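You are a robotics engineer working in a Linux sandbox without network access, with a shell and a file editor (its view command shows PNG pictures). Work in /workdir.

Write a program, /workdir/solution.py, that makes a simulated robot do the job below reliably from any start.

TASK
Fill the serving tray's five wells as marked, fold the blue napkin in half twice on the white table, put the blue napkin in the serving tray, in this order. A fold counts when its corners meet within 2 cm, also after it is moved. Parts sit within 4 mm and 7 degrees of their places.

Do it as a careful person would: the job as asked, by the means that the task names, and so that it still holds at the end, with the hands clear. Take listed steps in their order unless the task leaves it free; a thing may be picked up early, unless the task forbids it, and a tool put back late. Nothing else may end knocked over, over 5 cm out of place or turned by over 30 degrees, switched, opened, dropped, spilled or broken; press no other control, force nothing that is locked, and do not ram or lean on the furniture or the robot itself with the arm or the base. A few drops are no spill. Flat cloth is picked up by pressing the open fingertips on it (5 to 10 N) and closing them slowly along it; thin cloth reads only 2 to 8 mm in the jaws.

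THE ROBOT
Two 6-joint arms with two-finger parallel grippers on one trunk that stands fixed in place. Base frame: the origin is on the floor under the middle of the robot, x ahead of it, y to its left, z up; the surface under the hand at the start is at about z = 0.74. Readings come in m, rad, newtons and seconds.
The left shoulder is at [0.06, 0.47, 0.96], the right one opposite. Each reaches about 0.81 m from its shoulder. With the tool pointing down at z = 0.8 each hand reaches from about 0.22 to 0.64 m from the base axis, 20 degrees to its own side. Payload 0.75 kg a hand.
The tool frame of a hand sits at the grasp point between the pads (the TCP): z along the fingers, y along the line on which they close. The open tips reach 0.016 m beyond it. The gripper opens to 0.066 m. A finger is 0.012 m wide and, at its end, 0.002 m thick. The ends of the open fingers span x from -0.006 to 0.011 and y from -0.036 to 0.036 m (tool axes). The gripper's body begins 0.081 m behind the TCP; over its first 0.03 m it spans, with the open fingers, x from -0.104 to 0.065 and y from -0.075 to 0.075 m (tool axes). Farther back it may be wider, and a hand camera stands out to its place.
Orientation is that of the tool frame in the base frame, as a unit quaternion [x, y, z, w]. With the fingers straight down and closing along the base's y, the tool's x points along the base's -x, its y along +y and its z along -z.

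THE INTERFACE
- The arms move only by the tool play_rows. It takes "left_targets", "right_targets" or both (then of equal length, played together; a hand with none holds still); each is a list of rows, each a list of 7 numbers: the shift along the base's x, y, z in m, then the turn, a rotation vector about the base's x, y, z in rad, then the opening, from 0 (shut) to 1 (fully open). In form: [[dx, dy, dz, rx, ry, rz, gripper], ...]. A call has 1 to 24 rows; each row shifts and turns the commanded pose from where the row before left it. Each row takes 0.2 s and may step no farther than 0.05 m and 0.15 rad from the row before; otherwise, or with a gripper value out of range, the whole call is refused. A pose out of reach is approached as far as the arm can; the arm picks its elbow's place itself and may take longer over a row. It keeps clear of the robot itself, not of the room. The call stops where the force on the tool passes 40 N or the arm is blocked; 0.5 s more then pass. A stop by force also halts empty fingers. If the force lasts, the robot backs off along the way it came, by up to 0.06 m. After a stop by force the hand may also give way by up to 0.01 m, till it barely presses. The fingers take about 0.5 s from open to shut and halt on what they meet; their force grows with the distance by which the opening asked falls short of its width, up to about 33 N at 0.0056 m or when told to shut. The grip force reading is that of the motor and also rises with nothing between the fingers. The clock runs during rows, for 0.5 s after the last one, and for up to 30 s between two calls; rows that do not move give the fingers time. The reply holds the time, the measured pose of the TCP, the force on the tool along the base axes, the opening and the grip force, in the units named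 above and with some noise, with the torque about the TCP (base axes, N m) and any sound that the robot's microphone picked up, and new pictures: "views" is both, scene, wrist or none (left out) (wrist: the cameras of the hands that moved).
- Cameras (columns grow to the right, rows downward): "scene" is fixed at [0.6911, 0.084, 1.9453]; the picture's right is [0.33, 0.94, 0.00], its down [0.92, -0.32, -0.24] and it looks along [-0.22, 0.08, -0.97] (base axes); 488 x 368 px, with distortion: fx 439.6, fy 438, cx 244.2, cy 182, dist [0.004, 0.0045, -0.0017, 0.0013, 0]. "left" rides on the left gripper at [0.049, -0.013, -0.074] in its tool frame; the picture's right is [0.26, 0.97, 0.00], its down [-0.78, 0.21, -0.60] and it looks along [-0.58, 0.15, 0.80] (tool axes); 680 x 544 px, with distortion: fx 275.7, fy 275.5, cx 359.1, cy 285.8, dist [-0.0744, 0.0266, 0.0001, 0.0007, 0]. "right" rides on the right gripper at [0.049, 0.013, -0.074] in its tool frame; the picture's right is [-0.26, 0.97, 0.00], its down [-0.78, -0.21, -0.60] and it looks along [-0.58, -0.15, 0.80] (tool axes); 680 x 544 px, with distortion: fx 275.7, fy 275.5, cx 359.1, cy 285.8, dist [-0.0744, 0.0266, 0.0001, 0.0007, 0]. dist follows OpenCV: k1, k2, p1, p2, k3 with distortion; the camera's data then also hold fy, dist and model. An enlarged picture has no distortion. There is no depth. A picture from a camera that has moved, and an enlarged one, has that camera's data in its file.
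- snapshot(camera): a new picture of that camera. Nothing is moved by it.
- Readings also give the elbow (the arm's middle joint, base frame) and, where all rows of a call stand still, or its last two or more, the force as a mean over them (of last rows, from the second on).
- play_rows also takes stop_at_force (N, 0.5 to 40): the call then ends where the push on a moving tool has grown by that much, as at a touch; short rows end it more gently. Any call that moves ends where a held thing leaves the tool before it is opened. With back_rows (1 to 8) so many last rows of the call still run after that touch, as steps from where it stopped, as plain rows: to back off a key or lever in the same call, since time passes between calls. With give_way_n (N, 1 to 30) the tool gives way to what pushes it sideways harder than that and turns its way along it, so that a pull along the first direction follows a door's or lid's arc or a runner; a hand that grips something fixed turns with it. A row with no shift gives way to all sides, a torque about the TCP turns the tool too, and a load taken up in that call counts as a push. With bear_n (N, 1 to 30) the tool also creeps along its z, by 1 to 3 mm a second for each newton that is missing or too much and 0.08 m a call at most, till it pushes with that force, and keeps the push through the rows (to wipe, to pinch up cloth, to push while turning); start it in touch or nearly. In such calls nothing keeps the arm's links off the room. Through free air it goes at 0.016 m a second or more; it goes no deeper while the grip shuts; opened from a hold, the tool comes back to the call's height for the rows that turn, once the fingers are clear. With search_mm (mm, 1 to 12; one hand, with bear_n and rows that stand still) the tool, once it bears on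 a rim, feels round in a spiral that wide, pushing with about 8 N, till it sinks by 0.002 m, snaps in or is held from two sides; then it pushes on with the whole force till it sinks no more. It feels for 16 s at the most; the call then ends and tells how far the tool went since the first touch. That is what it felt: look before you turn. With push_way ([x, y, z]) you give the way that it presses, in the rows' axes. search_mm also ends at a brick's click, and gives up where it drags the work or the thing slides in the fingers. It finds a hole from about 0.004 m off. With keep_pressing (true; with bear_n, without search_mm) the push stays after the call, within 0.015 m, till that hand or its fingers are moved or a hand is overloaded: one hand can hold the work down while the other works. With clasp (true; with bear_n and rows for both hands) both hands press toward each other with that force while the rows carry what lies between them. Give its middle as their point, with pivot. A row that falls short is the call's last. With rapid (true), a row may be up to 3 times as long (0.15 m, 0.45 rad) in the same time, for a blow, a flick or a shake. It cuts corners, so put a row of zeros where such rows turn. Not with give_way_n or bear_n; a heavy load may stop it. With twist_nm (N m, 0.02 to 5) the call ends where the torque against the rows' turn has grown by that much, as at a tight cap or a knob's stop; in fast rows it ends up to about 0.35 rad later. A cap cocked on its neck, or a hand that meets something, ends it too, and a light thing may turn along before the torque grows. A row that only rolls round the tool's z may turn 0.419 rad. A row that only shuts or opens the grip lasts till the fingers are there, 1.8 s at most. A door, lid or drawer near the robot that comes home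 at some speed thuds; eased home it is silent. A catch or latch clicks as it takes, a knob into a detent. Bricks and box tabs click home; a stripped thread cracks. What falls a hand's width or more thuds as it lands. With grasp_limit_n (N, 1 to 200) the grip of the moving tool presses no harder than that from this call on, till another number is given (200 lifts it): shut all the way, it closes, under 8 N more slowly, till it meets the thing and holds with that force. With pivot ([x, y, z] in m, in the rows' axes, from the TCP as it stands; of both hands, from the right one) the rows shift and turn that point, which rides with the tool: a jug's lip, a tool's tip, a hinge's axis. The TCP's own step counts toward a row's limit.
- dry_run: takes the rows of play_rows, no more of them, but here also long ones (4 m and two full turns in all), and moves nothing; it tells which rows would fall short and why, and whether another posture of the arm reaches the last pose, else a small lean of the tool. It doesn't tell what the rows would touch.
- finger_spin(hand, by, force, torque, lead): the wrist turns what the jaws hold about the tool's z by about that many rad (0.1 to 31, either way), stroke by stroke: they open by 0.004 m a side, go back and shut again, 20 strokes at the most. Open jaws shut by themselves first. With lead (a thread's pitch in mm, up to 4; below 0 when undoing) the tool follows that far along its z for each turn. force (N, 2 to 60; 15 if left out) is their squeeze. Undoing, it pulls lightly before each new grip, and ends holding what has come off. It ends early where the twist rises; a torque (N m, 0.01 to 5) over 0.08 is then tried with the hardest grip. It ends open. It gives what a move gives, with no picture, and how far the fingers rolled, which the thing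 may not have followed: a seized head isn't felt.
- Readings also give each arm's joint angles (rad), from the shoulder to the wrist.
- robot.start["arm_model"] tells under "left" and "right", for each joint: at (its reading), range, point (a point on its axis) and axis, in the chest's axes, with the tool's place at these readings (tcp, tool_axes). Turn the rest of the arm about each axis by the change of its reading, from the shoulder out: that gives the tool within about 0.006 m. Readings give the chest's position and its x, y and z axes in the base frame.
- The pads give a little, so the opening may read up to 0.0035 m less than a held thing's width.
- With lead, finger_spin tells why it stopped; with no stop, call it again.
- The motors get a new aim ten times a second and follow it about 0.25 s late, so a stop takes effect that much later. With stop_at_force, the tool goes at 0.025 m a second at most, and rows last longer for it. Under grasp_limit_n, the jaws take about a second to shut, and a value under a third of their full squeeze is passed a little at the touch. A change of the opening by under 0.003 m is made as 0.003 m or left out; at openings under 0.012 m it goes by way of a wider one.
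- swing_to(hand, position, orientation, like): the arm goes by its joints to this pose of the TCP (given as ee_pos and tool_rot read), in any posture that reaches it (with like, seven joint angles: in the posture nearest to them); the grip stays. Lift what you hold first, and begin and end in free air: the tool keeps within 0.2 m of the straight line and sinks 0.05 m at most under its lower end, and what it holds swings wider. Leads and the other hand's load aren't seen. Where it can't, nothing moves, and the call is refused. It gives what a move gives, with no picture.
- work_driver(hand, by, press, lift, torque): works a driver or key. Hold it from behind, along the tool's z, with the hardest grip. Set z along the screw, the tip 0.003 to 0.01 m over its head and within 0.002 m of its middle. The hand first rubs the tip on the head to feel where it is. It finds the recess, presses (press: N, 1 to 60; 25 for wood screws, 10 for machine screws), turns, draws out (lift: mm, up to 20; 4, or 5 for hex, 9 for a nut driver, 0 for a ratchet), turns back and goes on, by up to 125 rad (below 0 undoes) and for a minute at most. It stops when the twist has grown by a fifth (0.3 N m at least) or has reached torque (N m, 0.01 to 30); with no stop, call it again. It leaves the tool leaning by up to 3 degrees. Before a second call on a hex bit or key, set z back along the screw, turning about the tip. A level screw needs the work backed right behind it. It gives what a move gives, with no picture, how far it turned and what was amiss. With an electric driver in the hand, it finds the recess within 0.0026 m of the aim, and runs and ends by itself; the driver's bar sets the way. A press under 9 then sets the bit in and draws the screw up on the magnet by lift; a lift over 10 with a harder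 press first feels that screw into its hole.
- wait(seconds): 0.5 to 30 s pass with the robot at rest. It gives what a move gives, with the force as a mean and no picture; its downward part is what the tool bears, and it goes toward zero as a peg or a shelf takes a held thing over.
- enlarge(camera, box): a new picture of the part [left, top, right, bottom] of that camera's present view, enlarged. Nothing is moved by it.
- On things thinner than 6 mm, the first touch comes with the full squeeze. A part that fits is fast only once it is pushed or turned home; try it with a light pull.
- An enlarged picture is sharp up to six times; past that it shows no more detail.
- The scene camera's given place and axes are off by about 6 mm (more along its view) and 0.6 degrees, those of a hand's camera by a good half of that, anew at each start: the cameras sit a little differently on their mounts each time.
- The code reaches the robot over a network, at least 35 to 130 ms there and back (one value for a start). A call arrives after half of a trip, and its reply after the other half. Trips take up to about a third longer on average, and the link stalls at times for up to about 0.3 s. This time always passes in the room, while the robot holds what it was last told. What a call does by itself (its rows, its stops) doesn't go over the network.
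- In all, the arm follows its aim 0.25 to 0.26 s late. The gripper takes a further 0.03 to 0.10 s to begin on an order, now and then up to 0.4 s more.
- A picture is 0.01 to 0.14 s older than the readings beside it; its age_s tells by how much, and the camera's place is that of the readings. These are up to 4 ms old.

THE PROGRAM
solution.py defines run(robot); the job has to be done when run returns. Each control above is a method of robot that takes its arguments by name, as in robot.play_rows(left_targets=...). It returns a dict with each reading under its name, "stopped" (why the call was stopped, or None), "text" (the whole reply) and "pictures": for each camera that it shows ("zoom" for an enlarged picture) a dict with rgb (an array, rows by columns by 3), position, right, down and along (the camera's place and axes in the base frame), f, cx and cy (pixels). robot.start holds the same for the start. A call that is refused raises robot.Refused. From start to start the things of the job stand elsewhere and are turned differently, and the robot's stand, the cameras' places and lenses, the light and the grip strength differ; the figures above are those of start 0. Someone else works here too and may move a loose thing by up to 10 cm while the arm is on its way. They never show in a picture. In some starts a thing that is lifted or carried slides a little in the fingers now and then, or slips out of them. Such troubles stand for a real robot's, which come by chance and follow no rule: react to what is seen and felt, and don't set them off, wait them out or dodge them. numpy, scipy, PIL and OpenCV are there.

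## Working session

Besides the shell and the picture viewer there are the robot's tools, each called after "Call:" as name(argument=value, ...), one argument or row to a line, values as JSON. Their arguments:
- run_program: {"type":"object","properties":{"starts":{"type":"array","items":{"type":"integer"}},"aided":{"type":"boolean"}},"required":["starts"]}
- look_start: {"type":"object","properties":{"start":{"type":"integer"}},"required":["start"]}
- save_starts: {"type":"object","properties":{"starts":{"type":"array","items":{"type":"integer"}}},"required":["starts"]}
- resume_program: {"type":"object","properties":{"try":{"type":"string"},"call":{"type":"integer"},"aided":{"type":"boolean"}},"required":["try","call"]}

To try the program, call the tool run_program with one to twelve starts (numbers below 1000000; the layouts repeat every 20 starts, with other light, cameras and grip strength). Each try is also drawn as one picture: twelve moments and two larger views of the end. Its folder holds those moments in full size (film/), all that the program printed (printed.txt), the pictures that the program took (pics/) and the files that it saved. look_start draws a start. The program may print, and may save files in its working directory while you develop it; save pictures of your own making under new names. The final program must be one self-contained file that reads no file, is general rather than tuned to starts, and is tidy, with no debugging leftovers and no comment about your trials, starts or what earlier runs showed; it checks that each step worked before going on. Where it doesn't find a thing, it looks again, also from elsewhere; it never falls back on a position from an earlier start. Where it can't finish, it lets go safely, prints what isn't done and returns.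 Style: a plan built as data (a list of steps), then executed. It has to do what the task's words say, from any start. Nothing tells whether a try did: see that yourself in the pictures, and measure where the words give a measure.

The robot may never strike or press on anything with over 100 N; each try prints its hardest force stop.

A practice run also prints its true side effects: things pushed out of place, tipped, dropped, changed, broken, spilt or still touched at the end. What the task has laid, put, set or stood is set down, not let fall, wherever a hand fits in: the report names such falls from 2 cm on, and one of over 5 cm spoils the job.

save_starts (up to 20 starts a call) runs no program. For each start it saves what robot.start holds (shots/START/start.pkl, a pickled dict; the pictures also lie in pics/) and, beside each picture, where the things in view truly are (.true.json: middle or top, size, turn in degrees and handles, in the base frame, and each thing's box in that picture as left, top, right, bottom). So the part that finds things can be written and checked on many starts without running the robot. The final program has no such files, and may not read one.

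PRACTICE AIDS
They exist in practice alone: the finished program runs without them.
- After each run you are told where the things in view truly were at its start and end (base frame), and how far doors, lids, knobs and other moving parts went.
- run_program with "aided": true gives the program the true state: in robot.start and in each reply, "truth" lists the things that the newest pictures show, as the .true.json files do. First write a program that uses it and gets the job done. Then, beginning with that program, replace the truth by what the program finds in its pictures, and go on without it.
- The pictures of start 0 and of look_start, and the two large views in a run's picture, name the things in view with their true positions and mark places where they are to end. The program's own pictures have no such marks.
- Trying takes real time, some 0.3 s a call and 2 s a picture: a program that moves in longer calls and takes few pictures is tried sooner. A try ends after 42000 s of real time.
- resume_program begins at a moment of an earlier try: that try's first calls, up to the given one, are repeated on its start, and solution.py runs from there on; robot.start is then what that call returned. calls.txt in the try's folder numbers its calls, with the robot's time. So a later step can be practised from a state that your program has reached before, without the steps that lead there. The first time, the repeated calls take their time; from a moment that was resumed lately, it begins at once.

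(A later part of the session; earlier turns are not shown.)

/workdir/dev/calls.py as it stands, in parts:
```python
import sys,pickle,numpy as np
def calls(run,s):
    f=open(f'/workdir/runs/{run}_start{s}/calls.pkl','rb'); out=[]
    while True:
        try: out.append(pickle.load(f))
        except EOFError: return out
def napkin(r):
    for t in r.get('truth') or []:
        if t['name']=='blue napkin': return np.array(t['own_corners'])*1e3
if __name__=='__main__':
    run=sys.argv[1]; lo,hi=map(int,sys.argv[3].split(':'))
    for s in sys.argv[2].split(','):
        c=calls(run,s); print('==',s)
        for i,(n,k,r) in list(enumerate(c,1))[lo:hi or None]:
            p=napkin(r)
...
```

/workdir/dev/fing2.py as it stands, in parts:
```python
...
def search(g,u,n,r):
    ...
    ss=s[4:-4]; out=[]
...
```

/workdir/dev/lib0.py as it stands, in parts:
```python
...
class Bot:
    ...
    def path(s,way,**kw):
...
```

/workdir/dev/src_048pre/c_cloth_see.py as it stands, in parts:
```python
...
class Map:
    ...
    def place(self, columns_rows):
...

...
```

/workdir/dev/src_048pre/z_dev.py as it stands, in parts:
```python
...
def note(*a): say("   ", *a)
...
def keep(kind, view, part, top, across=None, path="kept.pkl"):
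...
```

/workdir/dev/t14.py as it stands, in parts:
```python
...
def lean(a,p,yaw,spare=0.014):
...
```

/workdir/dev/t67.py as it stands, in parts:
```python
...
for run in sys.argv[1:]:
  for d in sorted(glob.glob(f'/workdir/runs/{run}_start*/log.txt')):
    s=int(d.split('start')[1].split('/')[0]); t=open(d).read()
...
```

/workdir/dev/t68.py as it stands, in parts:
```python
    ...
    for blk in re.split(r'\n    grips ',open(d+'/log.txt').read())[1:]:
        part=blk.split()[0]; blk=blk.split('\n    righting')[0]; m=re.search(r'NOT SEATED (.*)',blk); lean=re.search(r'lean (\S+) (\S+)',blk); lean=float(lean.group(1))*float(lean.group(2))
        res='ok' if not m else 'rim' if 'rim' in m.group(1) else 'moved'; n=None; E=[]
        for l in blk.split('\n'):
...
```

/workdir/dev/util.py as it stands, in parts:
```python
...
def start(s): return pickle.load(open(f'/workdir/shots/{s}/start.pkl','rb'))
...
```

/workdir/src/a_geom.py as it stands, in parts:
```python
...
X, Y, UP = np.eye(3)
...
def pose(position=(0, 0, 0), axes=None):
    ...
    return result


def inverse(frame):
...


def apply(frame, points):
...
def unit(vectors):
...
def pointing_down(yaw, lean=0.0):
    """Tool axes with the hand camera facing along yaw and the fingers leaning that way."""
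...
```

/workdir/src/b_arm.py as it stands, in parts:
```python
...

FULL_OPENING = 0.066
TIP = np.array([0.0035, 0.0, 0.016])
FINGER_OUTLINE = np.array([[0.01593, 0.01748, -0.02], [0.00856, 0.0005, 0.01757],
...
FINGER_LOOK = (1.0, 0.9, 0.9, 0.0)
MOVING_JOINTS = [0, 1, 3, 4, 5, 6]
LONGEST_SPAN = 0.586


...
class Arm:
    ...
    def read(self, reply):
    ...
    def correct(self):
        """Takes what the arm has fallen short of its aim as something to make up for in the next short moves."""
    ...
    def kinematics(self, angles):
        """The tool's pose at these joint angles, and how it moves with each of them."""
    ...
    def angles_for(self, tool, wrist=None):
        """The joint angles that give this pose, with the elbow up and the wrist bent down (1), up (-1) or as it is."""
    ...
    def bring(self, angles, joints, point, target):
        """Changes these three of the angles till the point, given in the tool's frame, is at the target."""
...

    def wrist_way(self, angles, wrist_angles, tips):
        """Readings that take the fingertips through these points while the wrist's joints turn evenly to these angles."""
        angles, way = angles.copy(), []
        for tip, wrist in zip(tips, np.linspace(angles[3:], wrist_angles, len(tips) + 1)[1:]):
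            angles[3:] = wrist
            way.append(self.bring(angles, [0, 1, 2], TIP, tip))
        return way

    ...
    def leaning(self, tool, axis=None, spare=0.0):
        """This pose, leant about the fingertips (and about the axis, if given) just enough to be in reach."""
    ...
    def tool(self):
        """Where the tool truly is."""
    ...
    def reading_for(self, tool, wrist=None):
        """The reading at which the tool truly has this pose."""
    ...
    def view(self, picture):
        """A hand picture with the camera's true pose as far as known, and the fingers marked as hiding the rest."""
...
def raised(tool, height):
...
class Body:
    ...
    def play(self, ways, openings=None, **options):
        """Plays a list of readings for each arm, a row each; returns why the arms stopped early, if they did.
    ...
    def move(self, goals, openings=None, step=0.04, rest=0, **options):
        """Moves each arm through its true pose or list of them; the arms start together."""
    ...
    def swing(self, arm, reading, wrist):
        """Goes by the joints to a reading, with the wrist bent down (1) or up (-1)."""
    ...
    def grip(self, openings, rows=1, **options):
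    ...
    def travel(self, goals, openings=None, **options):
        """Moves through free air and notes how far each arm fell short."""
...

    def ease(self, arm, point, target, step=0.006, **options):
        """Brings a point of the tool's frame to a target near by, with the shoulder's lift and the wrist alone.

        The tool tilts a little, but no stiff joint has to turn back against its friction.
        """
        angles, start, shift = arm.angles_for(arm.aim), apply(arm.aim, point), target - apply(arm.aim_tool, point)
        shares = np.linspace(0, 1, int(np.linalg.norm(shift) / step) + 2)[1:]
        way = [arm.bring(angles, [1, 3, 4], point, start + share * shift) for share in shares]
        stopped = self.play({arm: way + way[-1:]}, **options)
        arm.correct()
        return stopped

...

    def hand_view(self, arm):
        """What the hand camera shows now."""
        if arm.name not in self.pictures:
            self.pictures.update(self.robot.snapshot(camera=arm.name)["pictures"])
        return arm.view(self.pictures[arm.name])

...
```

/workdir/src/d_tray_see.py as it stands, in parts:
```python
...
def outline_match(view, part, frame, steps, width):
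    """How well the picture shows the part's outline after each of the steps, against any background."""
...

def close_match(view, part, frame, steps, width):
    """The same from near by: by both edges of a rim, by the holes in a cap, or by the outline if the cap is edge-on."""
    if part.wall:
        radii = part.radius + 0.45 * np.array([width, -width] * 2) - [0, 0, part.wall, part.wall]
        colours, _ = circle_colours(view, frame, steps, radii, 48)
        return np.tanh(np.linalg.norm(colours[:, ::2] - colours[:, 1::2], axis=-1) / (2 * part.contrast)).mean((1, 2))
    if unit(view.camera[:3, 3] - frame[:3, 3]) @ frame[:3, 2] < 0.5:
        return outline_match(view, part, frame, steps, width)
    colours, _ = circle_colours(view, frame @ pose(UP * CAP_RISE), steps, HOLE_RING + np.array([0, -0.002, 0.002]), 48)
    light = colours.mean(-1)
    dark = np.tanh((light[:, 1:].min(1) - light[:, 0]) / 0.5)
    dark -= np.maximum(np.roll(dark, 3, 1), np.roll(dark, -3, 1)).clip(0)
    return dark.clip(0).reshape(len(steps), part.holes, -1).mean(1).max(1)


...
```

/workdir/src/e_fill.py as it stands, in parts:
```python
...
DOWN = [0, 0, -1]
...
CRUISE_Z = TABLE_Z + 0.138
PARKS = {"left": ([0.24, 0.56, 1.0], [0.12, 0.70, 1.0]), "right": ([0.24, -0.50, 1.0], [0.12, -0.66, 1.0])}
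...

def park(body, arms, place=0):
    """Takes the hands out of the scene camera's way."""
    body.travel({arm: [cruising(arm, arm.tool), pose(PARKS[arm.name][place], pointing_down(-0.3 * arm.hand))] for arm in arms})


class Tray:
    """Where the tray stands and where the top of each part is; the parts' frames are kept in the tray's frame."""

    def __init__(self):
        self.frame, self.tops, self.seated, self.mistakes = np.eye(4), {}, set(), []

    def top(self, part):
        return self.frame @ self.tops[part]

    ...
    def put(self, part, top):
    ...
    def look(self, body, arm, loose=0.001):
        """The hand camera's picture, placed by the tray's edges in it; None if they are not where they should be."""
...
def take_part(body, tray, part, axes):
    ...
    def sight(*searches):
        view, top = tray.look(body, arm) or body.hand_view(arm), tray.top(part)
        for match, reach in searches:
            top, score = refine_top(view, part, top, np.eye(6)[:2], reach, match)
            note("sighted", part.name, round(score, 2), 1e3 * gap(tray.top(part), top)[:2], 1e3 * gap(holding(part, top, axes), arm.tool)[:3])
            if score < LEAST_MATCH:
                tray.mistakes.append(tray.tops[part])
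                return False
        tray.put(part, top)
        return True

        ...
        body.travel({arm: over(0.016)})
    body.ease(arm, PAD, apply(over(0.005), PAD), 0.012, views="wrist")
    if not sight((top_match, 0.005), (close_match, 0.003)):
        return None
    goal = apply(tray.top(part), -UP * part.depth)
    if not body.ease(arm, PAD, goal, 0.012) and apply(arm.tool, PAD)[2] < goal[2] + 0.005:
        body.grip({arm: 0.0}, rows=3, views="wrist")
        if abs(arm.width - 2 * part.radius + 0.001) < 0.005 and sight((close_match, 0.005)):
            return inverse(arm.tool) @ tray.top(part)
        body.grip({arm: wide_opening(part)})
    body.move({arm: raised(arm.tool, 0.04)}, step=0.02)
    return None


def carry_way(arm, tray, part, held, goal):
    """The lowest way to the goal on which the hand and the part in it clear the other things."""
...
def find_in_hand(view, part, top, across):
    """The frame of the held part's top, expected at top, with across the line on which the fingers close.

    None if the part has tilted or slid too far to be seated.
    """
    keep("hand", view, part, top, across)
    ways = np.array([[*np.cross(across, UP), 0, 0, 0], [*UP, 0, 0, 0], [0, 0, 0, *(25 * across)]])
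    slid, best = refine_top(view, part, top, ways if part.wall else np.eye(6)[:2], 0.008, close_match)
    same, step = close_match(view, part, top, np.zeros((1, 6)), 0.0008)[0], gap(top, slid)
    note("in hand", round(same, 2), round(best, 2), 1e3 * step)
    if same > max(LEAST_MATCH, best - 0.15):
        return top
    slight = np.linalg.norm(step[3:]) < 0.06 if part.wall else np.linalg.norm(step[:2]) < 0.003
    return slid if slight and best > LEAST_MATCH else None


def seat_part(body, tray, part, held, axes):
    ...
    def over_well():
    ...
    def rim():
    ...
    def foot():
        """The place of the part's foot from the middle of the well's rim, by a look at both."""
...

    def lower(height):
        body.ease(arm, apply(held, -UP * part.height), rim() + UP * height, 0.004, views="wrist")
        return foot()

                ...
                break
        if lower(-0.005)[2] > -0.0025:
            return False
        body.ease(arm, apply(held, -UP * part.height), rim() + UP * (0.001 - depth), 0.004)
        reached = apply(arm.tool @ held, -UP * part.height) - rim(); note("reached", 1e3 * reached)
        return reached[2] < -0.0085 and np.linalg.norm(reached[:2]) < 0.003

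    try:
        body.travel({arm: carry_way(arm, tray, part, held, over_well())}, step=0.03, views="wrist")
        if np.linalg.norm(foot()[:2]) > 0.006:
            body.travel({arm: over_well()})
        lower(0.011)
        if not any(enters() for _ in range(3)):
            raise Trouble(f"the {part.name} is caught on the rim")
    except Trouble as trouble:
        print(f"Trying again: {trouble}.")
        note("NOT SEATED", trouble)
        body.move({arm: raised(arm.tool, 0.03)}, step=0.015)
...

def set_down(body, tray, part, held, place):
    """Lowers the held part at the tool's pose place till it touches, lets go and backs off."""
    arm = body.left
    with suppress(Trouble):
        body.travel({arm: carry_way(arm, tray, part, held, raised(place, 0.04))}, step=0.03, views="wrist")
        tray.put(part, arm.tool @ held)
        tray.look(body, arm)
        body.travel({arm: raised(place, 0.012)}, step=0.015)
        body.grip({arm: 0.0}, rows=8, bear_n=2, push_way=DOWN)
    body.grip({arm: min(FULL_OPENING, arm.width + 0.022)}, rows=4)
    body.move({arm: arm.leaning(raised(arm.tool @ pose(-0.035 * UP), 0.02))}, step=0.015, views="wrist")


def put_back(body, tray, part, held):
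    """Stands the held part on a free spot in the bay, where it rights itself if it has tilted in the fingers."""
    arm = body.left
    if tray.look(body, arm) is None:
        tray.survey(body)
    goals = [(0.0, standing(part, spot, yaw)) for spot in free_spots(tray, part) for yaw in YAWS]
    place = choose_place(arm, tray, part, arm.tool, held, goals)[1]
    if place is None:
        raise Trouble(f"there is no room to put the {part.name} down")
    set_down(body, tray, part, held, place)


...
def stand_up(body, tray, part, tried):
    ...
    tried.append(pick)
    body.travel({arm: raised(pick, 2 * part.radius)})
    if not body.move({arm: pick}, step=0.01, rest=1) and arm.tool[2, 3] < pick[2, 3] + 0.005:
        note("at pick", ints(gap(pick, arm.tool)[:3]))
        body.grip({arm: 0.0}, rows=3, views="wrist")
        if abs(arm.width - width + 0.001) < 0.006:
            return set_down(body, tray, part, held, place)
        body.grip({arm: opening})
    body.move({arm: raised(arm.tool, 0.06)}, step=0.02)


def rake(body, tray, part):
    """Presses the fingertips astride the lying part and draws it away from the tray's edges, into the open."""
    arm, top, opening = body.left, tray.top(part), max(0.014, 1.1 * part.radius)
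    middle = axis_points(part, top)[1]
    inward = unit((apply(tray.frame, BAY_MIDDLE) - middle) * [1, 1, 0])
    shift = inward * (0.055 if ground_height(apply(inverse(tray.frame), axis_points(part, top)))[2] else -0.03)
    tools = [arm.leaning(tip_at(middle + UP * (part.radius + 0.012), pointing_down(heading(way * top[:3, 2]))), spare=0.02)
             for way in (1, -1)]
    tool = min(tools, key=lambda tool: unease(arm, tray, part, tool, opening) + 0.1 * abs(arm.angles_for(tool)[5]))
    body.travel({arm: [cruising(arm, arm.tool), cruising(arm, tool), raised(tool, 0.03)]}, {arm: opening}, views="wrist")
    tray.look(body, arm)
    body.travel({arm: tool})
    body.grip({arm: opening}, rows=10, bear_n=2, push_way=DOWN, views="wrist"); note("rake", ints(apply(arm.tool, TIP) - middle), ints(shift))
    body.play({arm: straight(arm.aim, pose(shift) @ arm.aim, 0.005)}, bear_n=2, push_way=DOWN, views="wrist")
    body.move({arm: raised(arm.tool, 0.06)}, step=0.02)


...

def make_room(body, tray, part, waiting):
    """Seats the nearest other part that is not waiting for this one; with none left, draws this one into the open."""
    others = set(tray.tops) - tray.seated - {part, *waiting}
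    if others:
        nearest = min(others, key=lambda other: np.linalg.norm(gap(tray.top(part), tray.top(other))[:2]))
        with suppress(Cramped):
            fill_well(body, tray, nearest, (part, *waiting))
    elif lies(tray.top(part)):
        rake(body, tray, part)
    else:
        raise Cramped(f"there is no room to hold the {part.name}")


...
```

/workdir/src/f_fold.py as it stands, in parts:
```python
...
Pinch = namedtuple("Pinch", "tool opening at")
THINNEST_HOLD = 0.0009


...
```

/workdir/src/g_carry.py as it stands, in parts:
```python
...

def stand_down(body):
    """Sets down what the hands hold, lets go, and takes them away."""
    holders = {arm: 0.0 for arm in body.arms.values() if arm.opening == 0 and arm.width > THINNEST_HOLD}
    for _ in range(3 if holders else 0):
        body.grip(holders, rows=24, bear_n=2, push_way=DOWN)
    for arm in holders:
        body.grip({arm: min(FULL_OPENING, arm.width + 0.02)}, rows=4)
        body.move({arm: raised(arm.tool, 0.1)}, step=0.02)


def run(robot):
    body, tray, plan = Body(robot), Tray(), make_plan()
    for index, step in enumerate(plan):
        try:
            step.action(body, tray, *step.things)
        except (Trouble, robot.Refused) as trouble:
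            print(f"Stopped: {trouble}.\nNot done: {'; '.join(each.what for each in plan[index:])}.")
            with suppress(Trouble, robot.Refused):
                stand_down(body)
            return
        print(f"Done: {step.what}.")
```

View /workdir/dev/t.png

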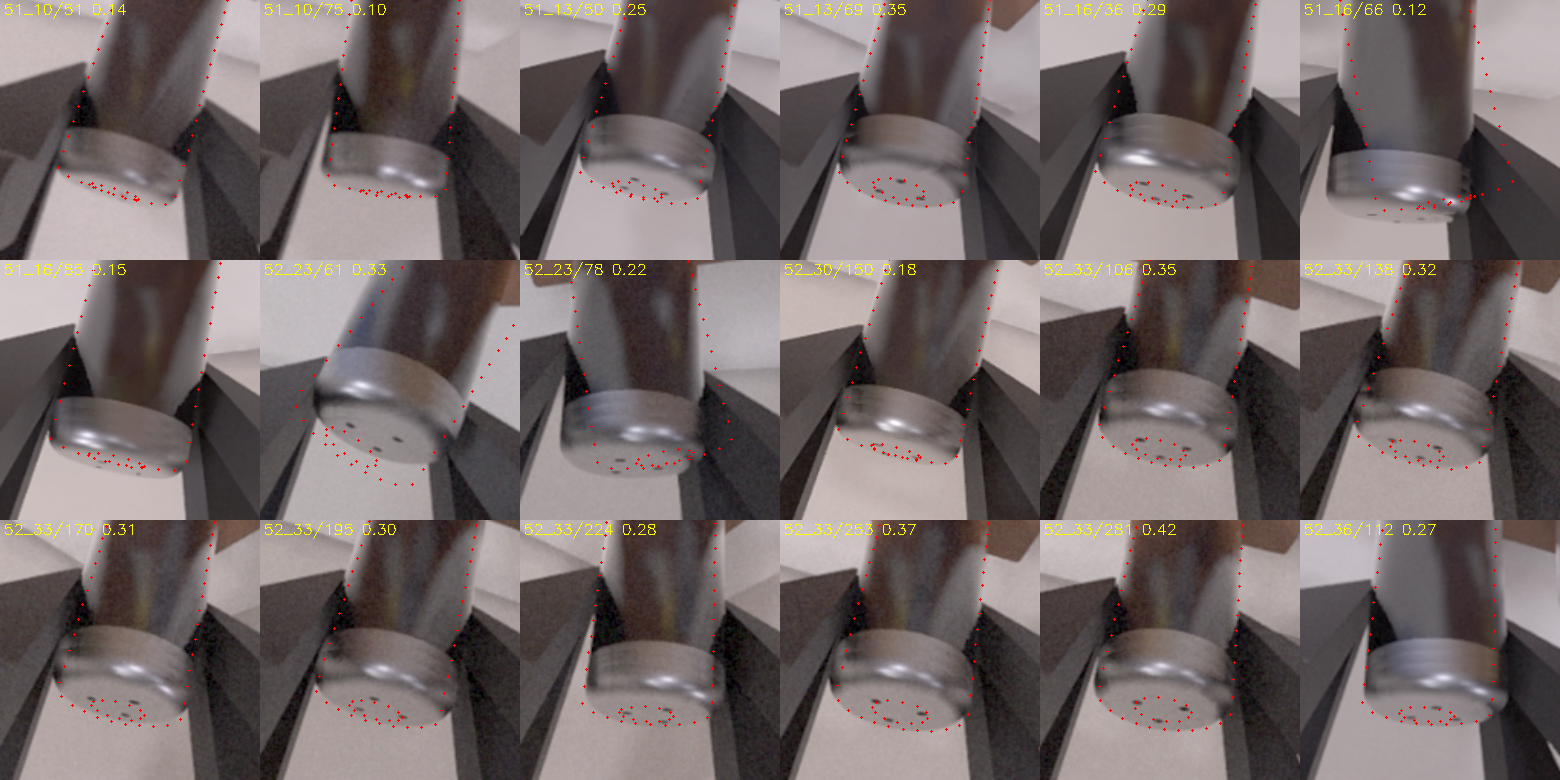

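```bash
cd /workdir && for f in 052_start33 051_start16 052_start36 052_start30 051_start10; do echo $f; grep -E "grips pepper|sighted pepper|NOT SEATED" runs/$f/log.txt | cut -c1-100 | grep -A5 -E "lean (2[5-9]|[34])" | head -24; done
```

```text
052_start33
    grips pepper shaker 4.94 lean 33.0 -1.0 [29.1 11.2] room 26 9
    sighted pepper shaker 0.86 [ 0.  -1.5] [ 2.3  2.1 51.4]
    sighted pepper shaker 0.64 [-0.2 -0.4] [-1.6  0.9 31. ]
    sighted pepper shaker 0.89 [1.  0.1] [-2.8  0.3 31. ]
    sighted pepper shaker 0.6 [5.4 1.1] [-4.8 -1.9 -0.2]
    grips pepper shaker 3.98 lean 33.0 -1.0 [-96.8 -11.1] room 26 9
    sighted pepper shaker 0.81 [ 1.1 -1. ] [ 3.  -2.6 49.8]
    sighted pepper shaker 0.77 [ 0.1 -0.1] [-0.8  1.  32.2]
    sighted pepper shaker 0.86 [ 1.1 -0.7] [-1.8  1.6 32.2]
    sighted pepper shaker 0.68 [ 4.6 -3.5] [-4.6  4.3 -0.9]
    NOT SEATED the pepper shaker is caught on the rim
    grips pepper shaker 4.64 lean 33.0 -1.0 [-56.8 -11. ] room 25 9
    sighted pepper shaker 0.82 [ 0.  -0.7] [ 0.1  1.  49.6]
    sighted pepper shaker 0.67 [0.1 0. ] [ 0.2  0.7 31.6]
    sighted pepper shaker 0.91 [ 1.1 -0.4] [-0.8  1.1 31.6]
    sighted pepper shaker 0.64 [ 3.8 -0.3] [-3.5  1.7 -0.1]
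    NOT SEATED the pepper shaker is caught on the rim
    grips pepper shaker 5.22 lean 33.0 -1.0 [-57.5  31.2] room 23 6
    sighted pepper shaker 0.82 [-0.1 -1.1] [ 0.4  0.3 47.8]
    sighted pepper shaker 0.7 [0. 0.] [-0.1  0.2 34.7]
    sighted pepper shaker 0.93 [ 1.  -0.4] [-1.1  0.6 34.7]
    sighted pepper shaker 0.64 [ 5.  -1.2] [-5.5  1.7 -0.8]
    NOT SEATED the pepper shaker is caught on the rim
    grips pepper shaker 5.49 lean 33.0 -1.0 [-83.3 -11.1] room 26 9
051_start16
    grips pepper shaker 4.24 lean 38.0 -1.0 [114.5  43.2] room 6 11
    sighted pepper shaker 0.89 [-2.   0.8] [ 2.2  0.  43.1]
    sighted pepper shaker 0.76 [ 0.  -0.1] [ 0.3  0.8 32.6]
    sighted pepper shaker 0.94 [1.1 0.9] [-0.9 -0.2 32.6]
    sighted pepper shaker 0.64 [-0.2  2.3] [-0.5 -2.  -0.1]
    grips pepper shaker 3.61 lean 28.0 -1.0 [-127.9  -31. ] room 23 11
    sighted pepper shaker 0.77 [-0.7  1.4] [ 5.  -1.6 55.2]
    sighted pepper shaker 0.7 [ 0.  -0.5] [-0.6  0.3 32.9]
    sighted pepper shaker 0.84 [-1.4 -2.1] [ 0.8  1.9 32.9]
    sighted pepper shaker 0.66 [-1.4 -1.9] [3.6 4.6 0.5]
    NOT SEATED the pepper shaker is caught on the rim
    grips pepper shaker 3.79 lean 43.0 -1.0 [150.3  81.3] room 13 12
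    sighted pepper shaker 0.82 [-2.5  0.1] [ 1.1 -1.  45.8]
    sighted pepper shaker 0.63 [-1.1  0.1] [ 1.8 -0.3 33.9]
    sighted pepper shaker 0.65 [0.4 0.1] [ 0.2 -0.3 33.9]
    sighted pepper shaker 0.39 [1.8 6.1] [-0.3 -9.5 -0. ]
    NOT SEATED the pepper shaker or the tray has moved
    grips pepper shaker 4.04 lean 43.0 -1.0 [-126.9  -75. ] room 19 12
    sighted pepper shaker 0.73 [-1.  1.] [-1.  -1.5 51.5]
    sighted pepper shaker 0.51 [-1.  -2.5] [ 1.8  3.  31.9]
    sighted pepper shaker 0.73 [-0.8 -0.4] [ 1.7  0.9 31.9]
    sighted pepper shaker 0.74 [-0.4  2.1] [-0.1 -1.3  0.1]
    NOT SEATED the butter pot is caught on the rim
052_start36
    grips pepper shaker 4.34 lean 33.0 -1.0 [93.4 48.3] room 10 7
    sighted pepper shaker 0.9 [-1.5  0. ] [ 2.7 -5.  50. ]
    sighted pepper shaker 0.87 [-0.4  0.1] [-2.   1.1 31.8]
    sighted pepper shaker 0.92 [0.5 1. ] [-2.8  0.3 31.8]
    sighted pepper shaker 0.54 [-1.3  3.1] [ 1.4 -2.4  0.8]
    grips pepper shaker 3.42 lean 38.0 -1.0 [110.   56.7] room 17 7
    sighted pepper shaker 0.91 [-1.3  0.1] [ 3.4  1.8 49.9]
    sighted pepper shaker 0.74 [-0.4  0.1] [ 0.8 -0.5 32.6]
    sighted pepper shaker 0.87 [0.2 1.6] [ 0.2 -2.  32.6]
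    sighted pepper shaker 0.51 [0.5 4.5] [-0.5 -2.6 -0.1]
    NOT SEATED the pepper shaker is caught on the rim
    grips pepper shaker 4.04 lean 33.0 -1.0 [85.3 47.9] room 17 7
    sighted pepper shaker 0.93 [-1.6  0.1] [ 1.9 -1.8 46.3]
    sighted pepper shaker 0.88 [-0.1  0. ] [-0.9  1.3 31.7]
    sighted pepper shaker 0.9 [0.9 0.9] [-1.9  0.5 31.7]
    sighted pepper shaker 0.58 [-1.2  3. ] [ 2.5 -1.9  3. ]
    NOT SEATED the butter pot is caught on the rim
052_start30
    grips pepper shaker 6.5 lean 43.0 -1.0 [-123.2   -5.3] room 26 3
    sighted pepper shaker 0.82 [-1.6  0.7] [ 4.7 -4.9 54.6]
    sighted pepper shaker 0.54 [ 0.4 -0.1] [-1.8  0.8 30.6]
    sighted pepper shaker 0.64 [0.2 0. ] [-1.6  0.7 30.6]
    sighted pepper shaker 0.43 [ 2.2 -4.7] [-3.9  7.  -1.8]
    grips pepper shaker 5.73 lean 43.0 -1.0 [-125.2   -4.8] room 19 3
    sighted pepper shaker 0.78 [-0.7  1.5] [ 6.3 -2.7 50.8]
    sighted pepper shaker 0.67 [-0.1  0.1] [-0.2  0.2 32.2]
    sighted pepper shaker 0.74 [ 0.2 -0.6] [-0.5  0.9 32.2]
    sighted pepper shaker 0.69 [ 0.5 -2.3] [-0.7  3.   0.2]
051_start10
    grips pepper shaker 4.7 lean 43.0 -1.0 [-108.5  -32. ] room 12 12
    sighted pepper shaker 0.69 [-0.7 -0.5] [-2.6  3.2 45.2]
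    sighted pepper shaker 0.49 [ 1.1 -1.6] [-2.7  2.  30.5]
    sighted pepper shaker 0.66 [ 0.5 -0.9] [-2.1  1.3 30.5]
    sighted pepper shaker 0.71 [-1.3 -1.7] [ 0.7  1.4 -1.7]
    grips pepper shaker 4.02 lean 43.0 -1.0 [-109.8  -32.1] room 19 12
    sighted pepper shaker 0.71 [-1.5  0. ] [ 4.   1.  50.5]
    sighted pepper shaker 0.55 [-0.3  1. ] [-0.3 -0.9 31.9]
    sighted pepper shaker 0.67 [ 0.5 -0.6] [-1.2  0.7 31.9]
    sighted pepper shaker 0.69 [-1.  -1.1] [ 0.8  0.3 -1.7]
    NOT SEATED the pepper shaker or the tray has moved
    grips pepper shaker 4.35 lean 43.0 -1.0 [114.1  36.8] room 11 12
    sighted pepper shaker 0.72 [-0.5 -1.9] [ 2.4  0.3 50.2]
    sighted pepper shaker 0.54 [-0.4 -2.7] [ 0.9  2.9 33.5]
    sighted pepper shaker 0.65 [0. 1.] [ 0.5 -0.7 33.5]
    sighted pepper shaker 0.76 [-0.1  1.7] [ 0.7 -1.9 -1.9]
```

```bash
cd /workdir && python3 - <<'E'
import re,glob,sys; sys.path.insert(0,'dev')
from calls import *
for run in '043 044 045 046 047 049 050 051 052'.split():
  for d in sorted(glob.glob(f'runs/{run}_start*/log.txt')):
    s=int(d.split('start')[1].split('/')[0]); t=open(d).read(); C=None
    for blk in re.split(r'\n    grips ',t)[1:]:
        part=blk.split()[0]; blk=blk.split('\n    righting')[0]; m=re.search(r'NOT SEATED (.*)',blk); lean=re.search(r'lean (\S+) (\S+)',blk); lean=float(lean.group(1))*float(lean.group(2))
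        if not m or 'rim' not in m.group(1) or (part=='pepper' and lean<-20): continue
        C=C or calls(run,s); out=[]
        for l in blk[:m.start()].split('\n'):
            if l.startswith('['): n=int(l[1:l.index(']')])
            f=re.match(r'\s+(foot \w+ \w+|reached) \[(.*?)\]',l)
            if f:
                tt=[x['tilt'] for x in C[n-1][2].get('truth') or [] if part in x['name']]
                e=np.array(f.group(2).split(),float); out.append('R'*(f.group(1)=='reached')+'%.1f,%.1f|%.0f'%tuple(e)+(f'/{tt[0]}°' if tt and e[2]<0 else ''))
        print(run,s,part,lean,'  '.join(out[1:]))
E
```

```text
043 62 salt -38.0 -1.5,0.1|9  -1.3,-0.6|6  2.2,-0.4|7  -2.3,1.2|-0/1°  0.2,-2.5|1  -0.1,-0.4|-1/0°  -1.9,0.3|2  -1.6,0.3|3  2.8,-0.9|6  0.8,-0.0|4  -0.5,0.5|-2/0°  -1.5,0.4|-3/2°  -1.1,0.2|2  2.7,-1.2|7  -1.9,1.3|1  1.3,-0.6|-1/3°
043 63 salt -38.0 -0.3,1.8|11  0.2,-0.6|5  2.2,-2.1|-1/3°  -1.9,0.2|-0/3°  0.1,0.9|4  0.6,-1.6|4  -0.3,1.4|3  2.5,-1.4|1  -1.3,-0.0|-1/3°  -2.3,1.2|2  1.8,-1.4|5  1.2,-0.6|4  0.4,0.7|-2/4°
043 74 dip 16.0 -0.3,-0.0|12  -1.3,-0.0|4  -0.1,-0.8|4  2.1,0.8|-2/1°  -2.1,0.9|2  -0.9,-0.7|4  2.0,0.1|4  -0.4,-0.3|2  0.6,-0.8|-2/1°  -2.2,1.7|1  -0.0,-0.7|4  0.3,-0.5|-2/1°
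049 17 salt 0.0 -0.7,-0.7|11  -0.3,-0.2|6  -0.3,1.0|-2/5°  -1.0,-0.1|3  -0.8,-0.2|3  1.2,-0.6|-2/5°  2.2,-0.3|5  -1.0,0.5|5  2.1,0.2|4  -0.1,-1.7|3  0.8,-0.5|-2/6°
049 9 pepper 0.0 0.9,-0.8|12  0.1,0.1|5  0.1,0.1|-2/2°  0.4,-0.2|3  1.9,-1.6|-0/1°  -1.0,-0.0|5  -1.3,0.3|2  1.1,0.2|3  0.4,-0.2|2  0.0,-0.7|-1/2°
050 110 butter 22.0 0.6,1.0|12  -1.1,1.0|6  -1.2,-0.7|1  0.8,0.3|3  -2.2,-0.4|2  0.5,0.3|-6/1°  R1.5,-0.6|-7/1°  -3.0,-0.7|-2/1°  0.4,1.4|4  0.9,-0.8|5  0.4,1.1|3  -0.1,-0.1|-5/1°  R1.0,-0.2|-7/1°  -3.8,0.1|-3/1°  -0.3,0.1|3  1.5,-0.4|-2/1°
050 12 salt 16.0 2.0,-0.9|14  -0.7,0.6|5  -1.4,0.6|3  1.0,-0.9|3  0.7,-0.3|3  1.4,-0.4|-1/1°  -2.8,0.9|-1/2°  0.1,-0.3|4  4.1,-1.8|1  -2.6,0.7|1  1.7,-1.1|7  0.1,0.4|5  1.4,0.3|-1/2°
050 12 pepper 16.0 -1.7,2.2|9  0.0,-0.1|6  2.3,-1.6|-0/1°  -2.5,1.6|-0/2°  3.7,-2.0|7  -3.3,1.9|2  0.4,0.2|3  1.6,-0.6|-1/2°  -1.8,0.3|1  1.1,0.2|5  0.4,0.6|2  -0.9,-0.2|-2/2°
050 12 pepper -16.0 0.8,0.5|10  0.9,0.2|7  -3.0,1.1|1  -0.1,-0.9|3  1.8,-0.9|2  0.0,1.3|-1/1°  -3.0,0.6|-0/1°  -0.6,-0.2|3  2.3,0.0|-1/0°  -0.0,0.2|2  1.4,-0.1|-0/1°
050 3 juice 16.0 0.4,-0.2|13  -4.3,0.9|2  0.2,-0.1|4  1.7,-0.0|-2/0°  -0.6,-0.2|1  2.6,1.7|0  -1.7,0.3|2  -0.4,0.3|5  2.4,0.2|-0/1°
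050 4 juice 0.0 0.5,0.0|15  -2.6,0.3|3  -0.2,1.2|3  0.6,0.4|3  -0.1,-1.8|-4/1°  R1.5,-0.2|-5/1°  -1.2,1.0|-2/1°  -0.1,0.2|3  5.0,0.0|2  -3.7,-0.1|2  -0.6,0.5|4  2.7,0.4|-0/1°
050 4 juice 0.0 2.7,0.3|13  -0.6,-0.8|6  -1.0,0.3|3  0.5,0.4|3  3.9,0.3|-1/1°  -3.2,0.1|2  0.8,-0.4|3  2.3,-0.2|5  -2.3,0.8|2  1.5,0.8|-4/2°  R2.1,0.5|-6/2°  -3.2,-0.3|-3/3°  0.5,-0.1|4  3.2,1.0|-1/2°
051 16 butter 16.0 1.2,-1.3|9  2.8,1.0|9  0.2,-1.0|6  -2.8,0.0|-0/2°  1.0,-0.2|2  2.1,-0.1|-1/1°  -2.5,-0.5|2  1.1,0.1|4  0.7,0.2|4  2.4,0.1|-0/1°  -2.0,-1.2|3  0.2,-0.1|5  1.6,0.7|-2/2°
051 7 juice -8.0 0.4,0.4|11  0.4,-1.1|6  0.2,0.3|5  1.8,-1.6|-2/1°  -2.7,1.1|1  0.8,-0.2|3  1.9,-0.6|4  -0.2,-0.6|4  0.9,0.4|-2/1°  -3.9,0.8|-0/2°  1.8,0.0|6  1.6,-1.2|6  -2.7,0.9|1  2.7,-0.7|-1/1°
051 8 salt 8.0 -3.3,1.2|10  1.5,0.6|8  -1.5,-0.2|2  2.1,-0.2|4  -0.5,1.0|2  -0.1,0.6|0  1.8,-0.1|3  0.3,-1.5|3  0.7,0.6|4  1.0,0.4|3  -0.4,0.1|0  -1.0,0.4|0  -0.7,0.3|2  -0.4,0.1|2  0.3,-0.3|0
052 36 butter -22.0 3.1,-0.7|14  -0.3,-0.6|5  0.1,-0.2|-2/3°  -0.1,0.2|1  2.1,-0.1|2  0.7,-1.1|3  0.4,-1.2|4  -1.4,1.3|2  -1.0,0.9|2  1.0,-0.3|-0/3°
052 44 salt 0.0 1.4,-0.5|11  2.1,-0.9|9  -2.1,1.4|1  0.4,-1.4|2  0.7,0.2|3  2.2,-0.3|0  -2.4,0.1|1  0.1,0.6|5  1.5,0.0|-1/1°  -1.9,0.7|2  0.8,-0.6|4  -0.0,-0.2|2  0.3,-0.3|-1/1°
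```

```bash
cd /workdir && cp -r src dev/src_052 && python3 - <<'E'
p='src/b_arm.py'; s=open(p).read()
old=s[s.index('    def ease(self'):s.index('    def hand_view')]
new='''    def ease(self, arm, point, target, step=0.006, joints=LIFT + WRIST, **options):
        """Brings a point of the tool's frame to a target near by, or does only the share of some joints in that.

        The tool tilts a little, but no stiff joint has to turn back against its friction.
        """
        angles, change = arm.angles_for(arm.aim), arm.easing(point, target) * np.isin(range(6), joints)
        shares = np.linspace(0, 1, int(np.linalg.norm(target - apply(arm.tool, point)) / step) + 2)[1:]
        way = [arm.kinematics(angles + share * change)[0] for share in shares]
        stopped = self.play({arm: way + way[-1:]}, **options)
        arm.correct()
        return stopped

'''
s=s.replace(old,new)
s=s.replace('''    def wrist_way(self''','''    def easing(self, point, target):
        """The turns of the shoulder's lift and of the wrist that bring a point of the tool's frame to a target near by."""
        angles = self.angles_for(self.aim)
        eased = angles.copy()
        self.bring(eased, LIFT + WRIST, point, apply(self.aim, point) + target - apply(self.aim_tool, point))
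        return eased - angles

    def wrist_way(self''')
s=s.replace("MOVING_JOINTS = [0, 1, 3, 4, 5, 6]\n","MOVING_JOINTS = [0, 1, 3, 4, 5, 6]\nLIFT, WRIST = [1], [3, 4]\n")
open(p,'w').write(s)

p='src/d_tray_see.py'; s=open(p).read()
s=s.replace('''def close_match(view, part, frame, steps, width):
    """The same from near by: by both edges of a rim, by the holes in a cap, or by the outline if the cap is edge-on."""
''','''def shows_top(view, part, top):
    """Whether the camera sees enough of the part's top to place it; a cap that is seen nearly edge-on does not do."""
    return part.wall or unit(view.camera[:3, 3] - top[:3, 3]) @ top[:3, 2] > 0.4


def close_match(view, part, frame, steps, width):
    """Like top_match, but from near by: by both edges of a rim, or by the holes in a cap."""
''')
s=s.replace('''    if unit(view.camera[:3, 3] - frame[:3, 3]) @ frame[:3, 2] < 0.5:
        return outline_match(view, part, frame, steps, width)
''','')
open(p,'w').write(s)

p='src/e_fill.py'; s=open(p).read()
s=s.replace('''        for match, reach in searches:
            top, score''','''        for match, reach in searches if shows_top(view, part, top) else ():
            top, score''')
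s=s.replace('''            return inverse(arm.tool) @ tray.top(part)
''','''            held = inverse(arm.tool) @ tray.top(part); note("off centre", part.name, shows_top(body.hand_view(arm), part, tray.top(part)), 1e3 * apply(held, -UP * part.depth))
            return held if shows_top(body.hand_view(arm), part, tray.top(part)) else pose(-Y * apply(held, -UP * part.depth)) @ held
''')
s=s.replace('''    keep("hand", view, part, top, across)
''','''    keep("hand", view, part, top, across)
    if not shows_top(view, part, top):
        return top
''')
old=s[s.index('    def lower(height):'):s.index('    try:\n        body.travel({arm: carry_way(arm, tray, part, held, over_well())}')]
new='''    def lower(height, joints=LIFT + WRIST):
        body.ease(arm, apply(held, -UP * part.height), rim() + UP * height, 0.004, joints, views="wrist")
        return foot()

    def miss():
        """By how much the foot would miss the well's middle if the shoulder alone lowered it."""
        return 0.25 * np.linalg.norm(arm.easing(apply(held, -UP * part.height), rim())[WRIST] * [np.sin(arm.angles[4]), 1])

    def enters():
        height = lower(0.006)[2]
        for _ in range(5):
            note("miss", round(1e3 * miss(), 1))
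            if miss() < 0.0006 and height < 0.009:
                break
            height = (lower(0.0, WRIST) if 0.001 < height < 0.009 else lower(0.005))[2]
        if lower(-0.005, LIFT)[2] > -0.0025:
            return False
        for _ in range(2):
            body.ease(arm, apply(held, -UP * part.height), rim() + UP * (0.001 - depth), 0.004)
            reached = apply(arm.tool @ held, -UP * part.height) - rim(); note("reached", 1e3 * reached)
            if reached[2] < -0.0085:
                return np.linalg.norm(reached[:2]) < 0.003
        return False

'''
s=s.replace(old,new)
old=s[s.index('def set_down'):s.index('def put_back')]
new='''def set_down(body, tray, part, held, place):
    """Lowers the held part at the tool's pose place till it touches, lets go and backs off."""
    arm = body.left
    with suppress(Trouble):
        body.travel({arm: carry_way(arm, tray, part, held, raised(place, 0.04))}, step=0.03, views="wrist")
        tray.put(part, arm.tool @ held)
        tray.look(body, arm)
        body.travel({arm: raised(place, 0.012)}, step=0.015)
    if arm.width > part.radius:
        body.grip({arm: 0.0}, rows=8 if arm.tool[2, 3] < place[2, 3] + 0.02 else 24, bear_n=2, push_way=DOWN)
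    body.grip({arm: min(FULL_OPENING, arm.width + 0.022)}, rows=4)
    body.move({arm: arm.leaning(raised(arm.tool @ pose(-0.035 * UP), 0.02))}, step=0.015, views="wrist")
    unwind(body, arm)


'''
s=s.replace(old,new)
s=s.replace('''class Tray:''','''def unwind(body, arm):
    """If the forearm is rolled far round, raises the hand with its wrist as it is and swings it to its parking place."""
    if abs(arm.angles[3]) > 1.4:
        angles, tip = arm.angles_for(arm.aim), apply(arm.aim, TIP)
        body.play({arm: arm.wrist_way(angles, angles[3:], np.linspace(tip, [*tip[:2], CRUISE_Z + 0.04], 6))})
        body.swing(arm, arm.reading_for(parked(arm, 0), 1), 1)


class Tray:''')
s=s.replace('''def park(body, arms, place=0):''','''def parked(arm, place):
    return pose(PARKS[arm.name][place], pointing_down(-0.3 * arm.hand))


def park(body, arms, place=0):''')
s=s.replace("pose(PARKS[arm.name][place], pointing_down(-0.3 * arm.hand))] for arm in arms})","parked(arm, place)] for arm in arms})")
s=s.replace('''    body.move({arm: raised(arm.tool, 0.06)}, step=0.02)


def rake''','''    body.move({arm: raised(arm.tool, 0.06)}, step=0.02)
    unwind(body, arm)


def rake''')
s=s.replace('''rows=10, bear_n=2, push_way=DOWN, views="wrist"); note("rake"''','''rows=14, bear_n=4, push_way=DOWN, views="wrist"); note("rake"''').replace('''0.005)}, bear_n=2, push_way=DOWN, views="wrist")''','''0.005)}, bear_n=4, push_way=DOWN, views="wrist")''')
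s=s.replace('''            make_room(body, tray, part, waiting)
''','''            make_room(body, tray, part, waiting)
        except Trouble as trouble:
            print(f"Trying again: {trouble}.")
            note("NOT SEATED", trouble)
            stand_down(body)
            unwind(body, body.left)
''')
g=open('src/g_carry.py').read()
sd=g[g.index('def stand_down'):g.index('def run(robot)')]
open('src/g_carry.py','w').write(g.replace(sd,''))
s=s.replace('class Tray:',sd+'class Tray:')
open(p,'w').write(s)
E
grep -n "settle\|THINNEST_HOLD =" src/*.py; python3 - <<'E'
p='/workdir/src/f_fold.py'; s=open(p).read(); open(p,'w').write(s.replace("THINNEST_HOLD = 0.0009\n",""))
p='/workdir/src/b_arm.py'; s=open(p).read(); open(p,'w').write(s.replace("FULL_OPENING = 0.066\n","FULL_OPENING, THINNEST_HOLD = 0.066, 0.0009\n"))
E
dev/build.sh dev/e24.py; cat dev/replay.py | head -40
```

```text
src/f_fold.py:7:THINNEST_HOLD = 0.0009
built
"""replays a try offline with its own solution.py and writes checkpoints; usage replay.py RUN STARTS"""
import sys, os, json, glob, pickle, types; sys.path.insert(0,'/workdir/dev')
import numpy as np, cv2
from calls import calls
def picture(f):
    j=json.load(open(f[:-4]+'.json')); j={k:np.array(v) if isinstance(v,list) else v for k,v in j.items()}; j['rgb']=cv2.imread(f)[...,::-1].copy(); return j
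class Over(BaseException): pass
class Recorded:
    class Refused(Exception): pass
    def __init__(s,run,n):
        s.d=f'/workdir/runs/{run}_start{n}'; s.c=calls(run,n); s.i=0; s.worst=0
        s.start=pickle.load(open(s.d+'/start.pkl' if os.path.exists(s.d+'/start.pkl') else f'/workdir/shots/{n}/start.pkl','rb'))
        ids=sorted({int(os.path.basename(x).split('_')[0]) for x in glob.glob(s.d+'/pics/*.png')})[1:]
        s.ids=dict(zip([i for i,(a,k,r) in enumerate(s.c,1) if a in('snapshot','enlarge') or k.get('views') not in (None,'none')],ids))
        s.start['pictures']={k:picture(f'{s.d}/pics/000_{k}.png') for k in ('scene','left','right')}
    def __getattr__(s,name):
        def call(**k):
            if s.i>=len(s.c): raise Over
            n,k0,r=s.c[s.i]; s.i+=1
            if n!=name or any(np.shape(k.get(a))!=np.shape(k0[a]) for a in k0): print('DIVERGED at',s.i,n,name); raise Over
            s.worst=max([s.worst]+[abs(np.array(k[a])-k0[a]).max() for a in k if a.endswith('targets')])
            return {**r,'pictures':{os.path.basename(f)[4:-4]:picture(f) for f in glob.glob(f'{s.d}/pics/{s.ids.get(s.i,999):03d}_*.png')}}
        return call
def module(path):
    m=types.ModuleType('S'); exec(compile(open(path).read(),path,'exec'),m.__dict__); return m
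if __name__=='__main__':
    run=sys.argv[1]
    for n in map(int,sys.argv[2].split(',')):
        r=Recorded(run,n); S=module(r.d+'/solution.py'); exec(open('/workdir/dev/ck.py').read(),S.__dict__); S.start_number=lambda:n
        for t in r.c[1][2].get('truth',[]): S.TRUTH.setdefault(t['name'],t)
        def say(*a):
            if a and a[0]=='STEP':
                f=sys._getframe(1).f_locals; plan=S.PLAN
                S.checkpoint(f'{r.d}/ck_{S.CALLS[0]}.pkl',[p.what for p in plan].index(a[1]),f['body'],f['tray'],plan[-1].things[0])
        S.PLAN=S.make_plan(); S.make_plan=lambda:S.PLAN; S.say=say
        try: S.trial(r)
        except (Over,S.Trouble) as e: print(repr(e))
        print(n,'calls',r.i,'of',len(r.c),'worst',r.worst,sorted(int(f.split('ck_')[1][:-4]) for f in glob.glob(r.d+'/ck_*')),flush=True)
```

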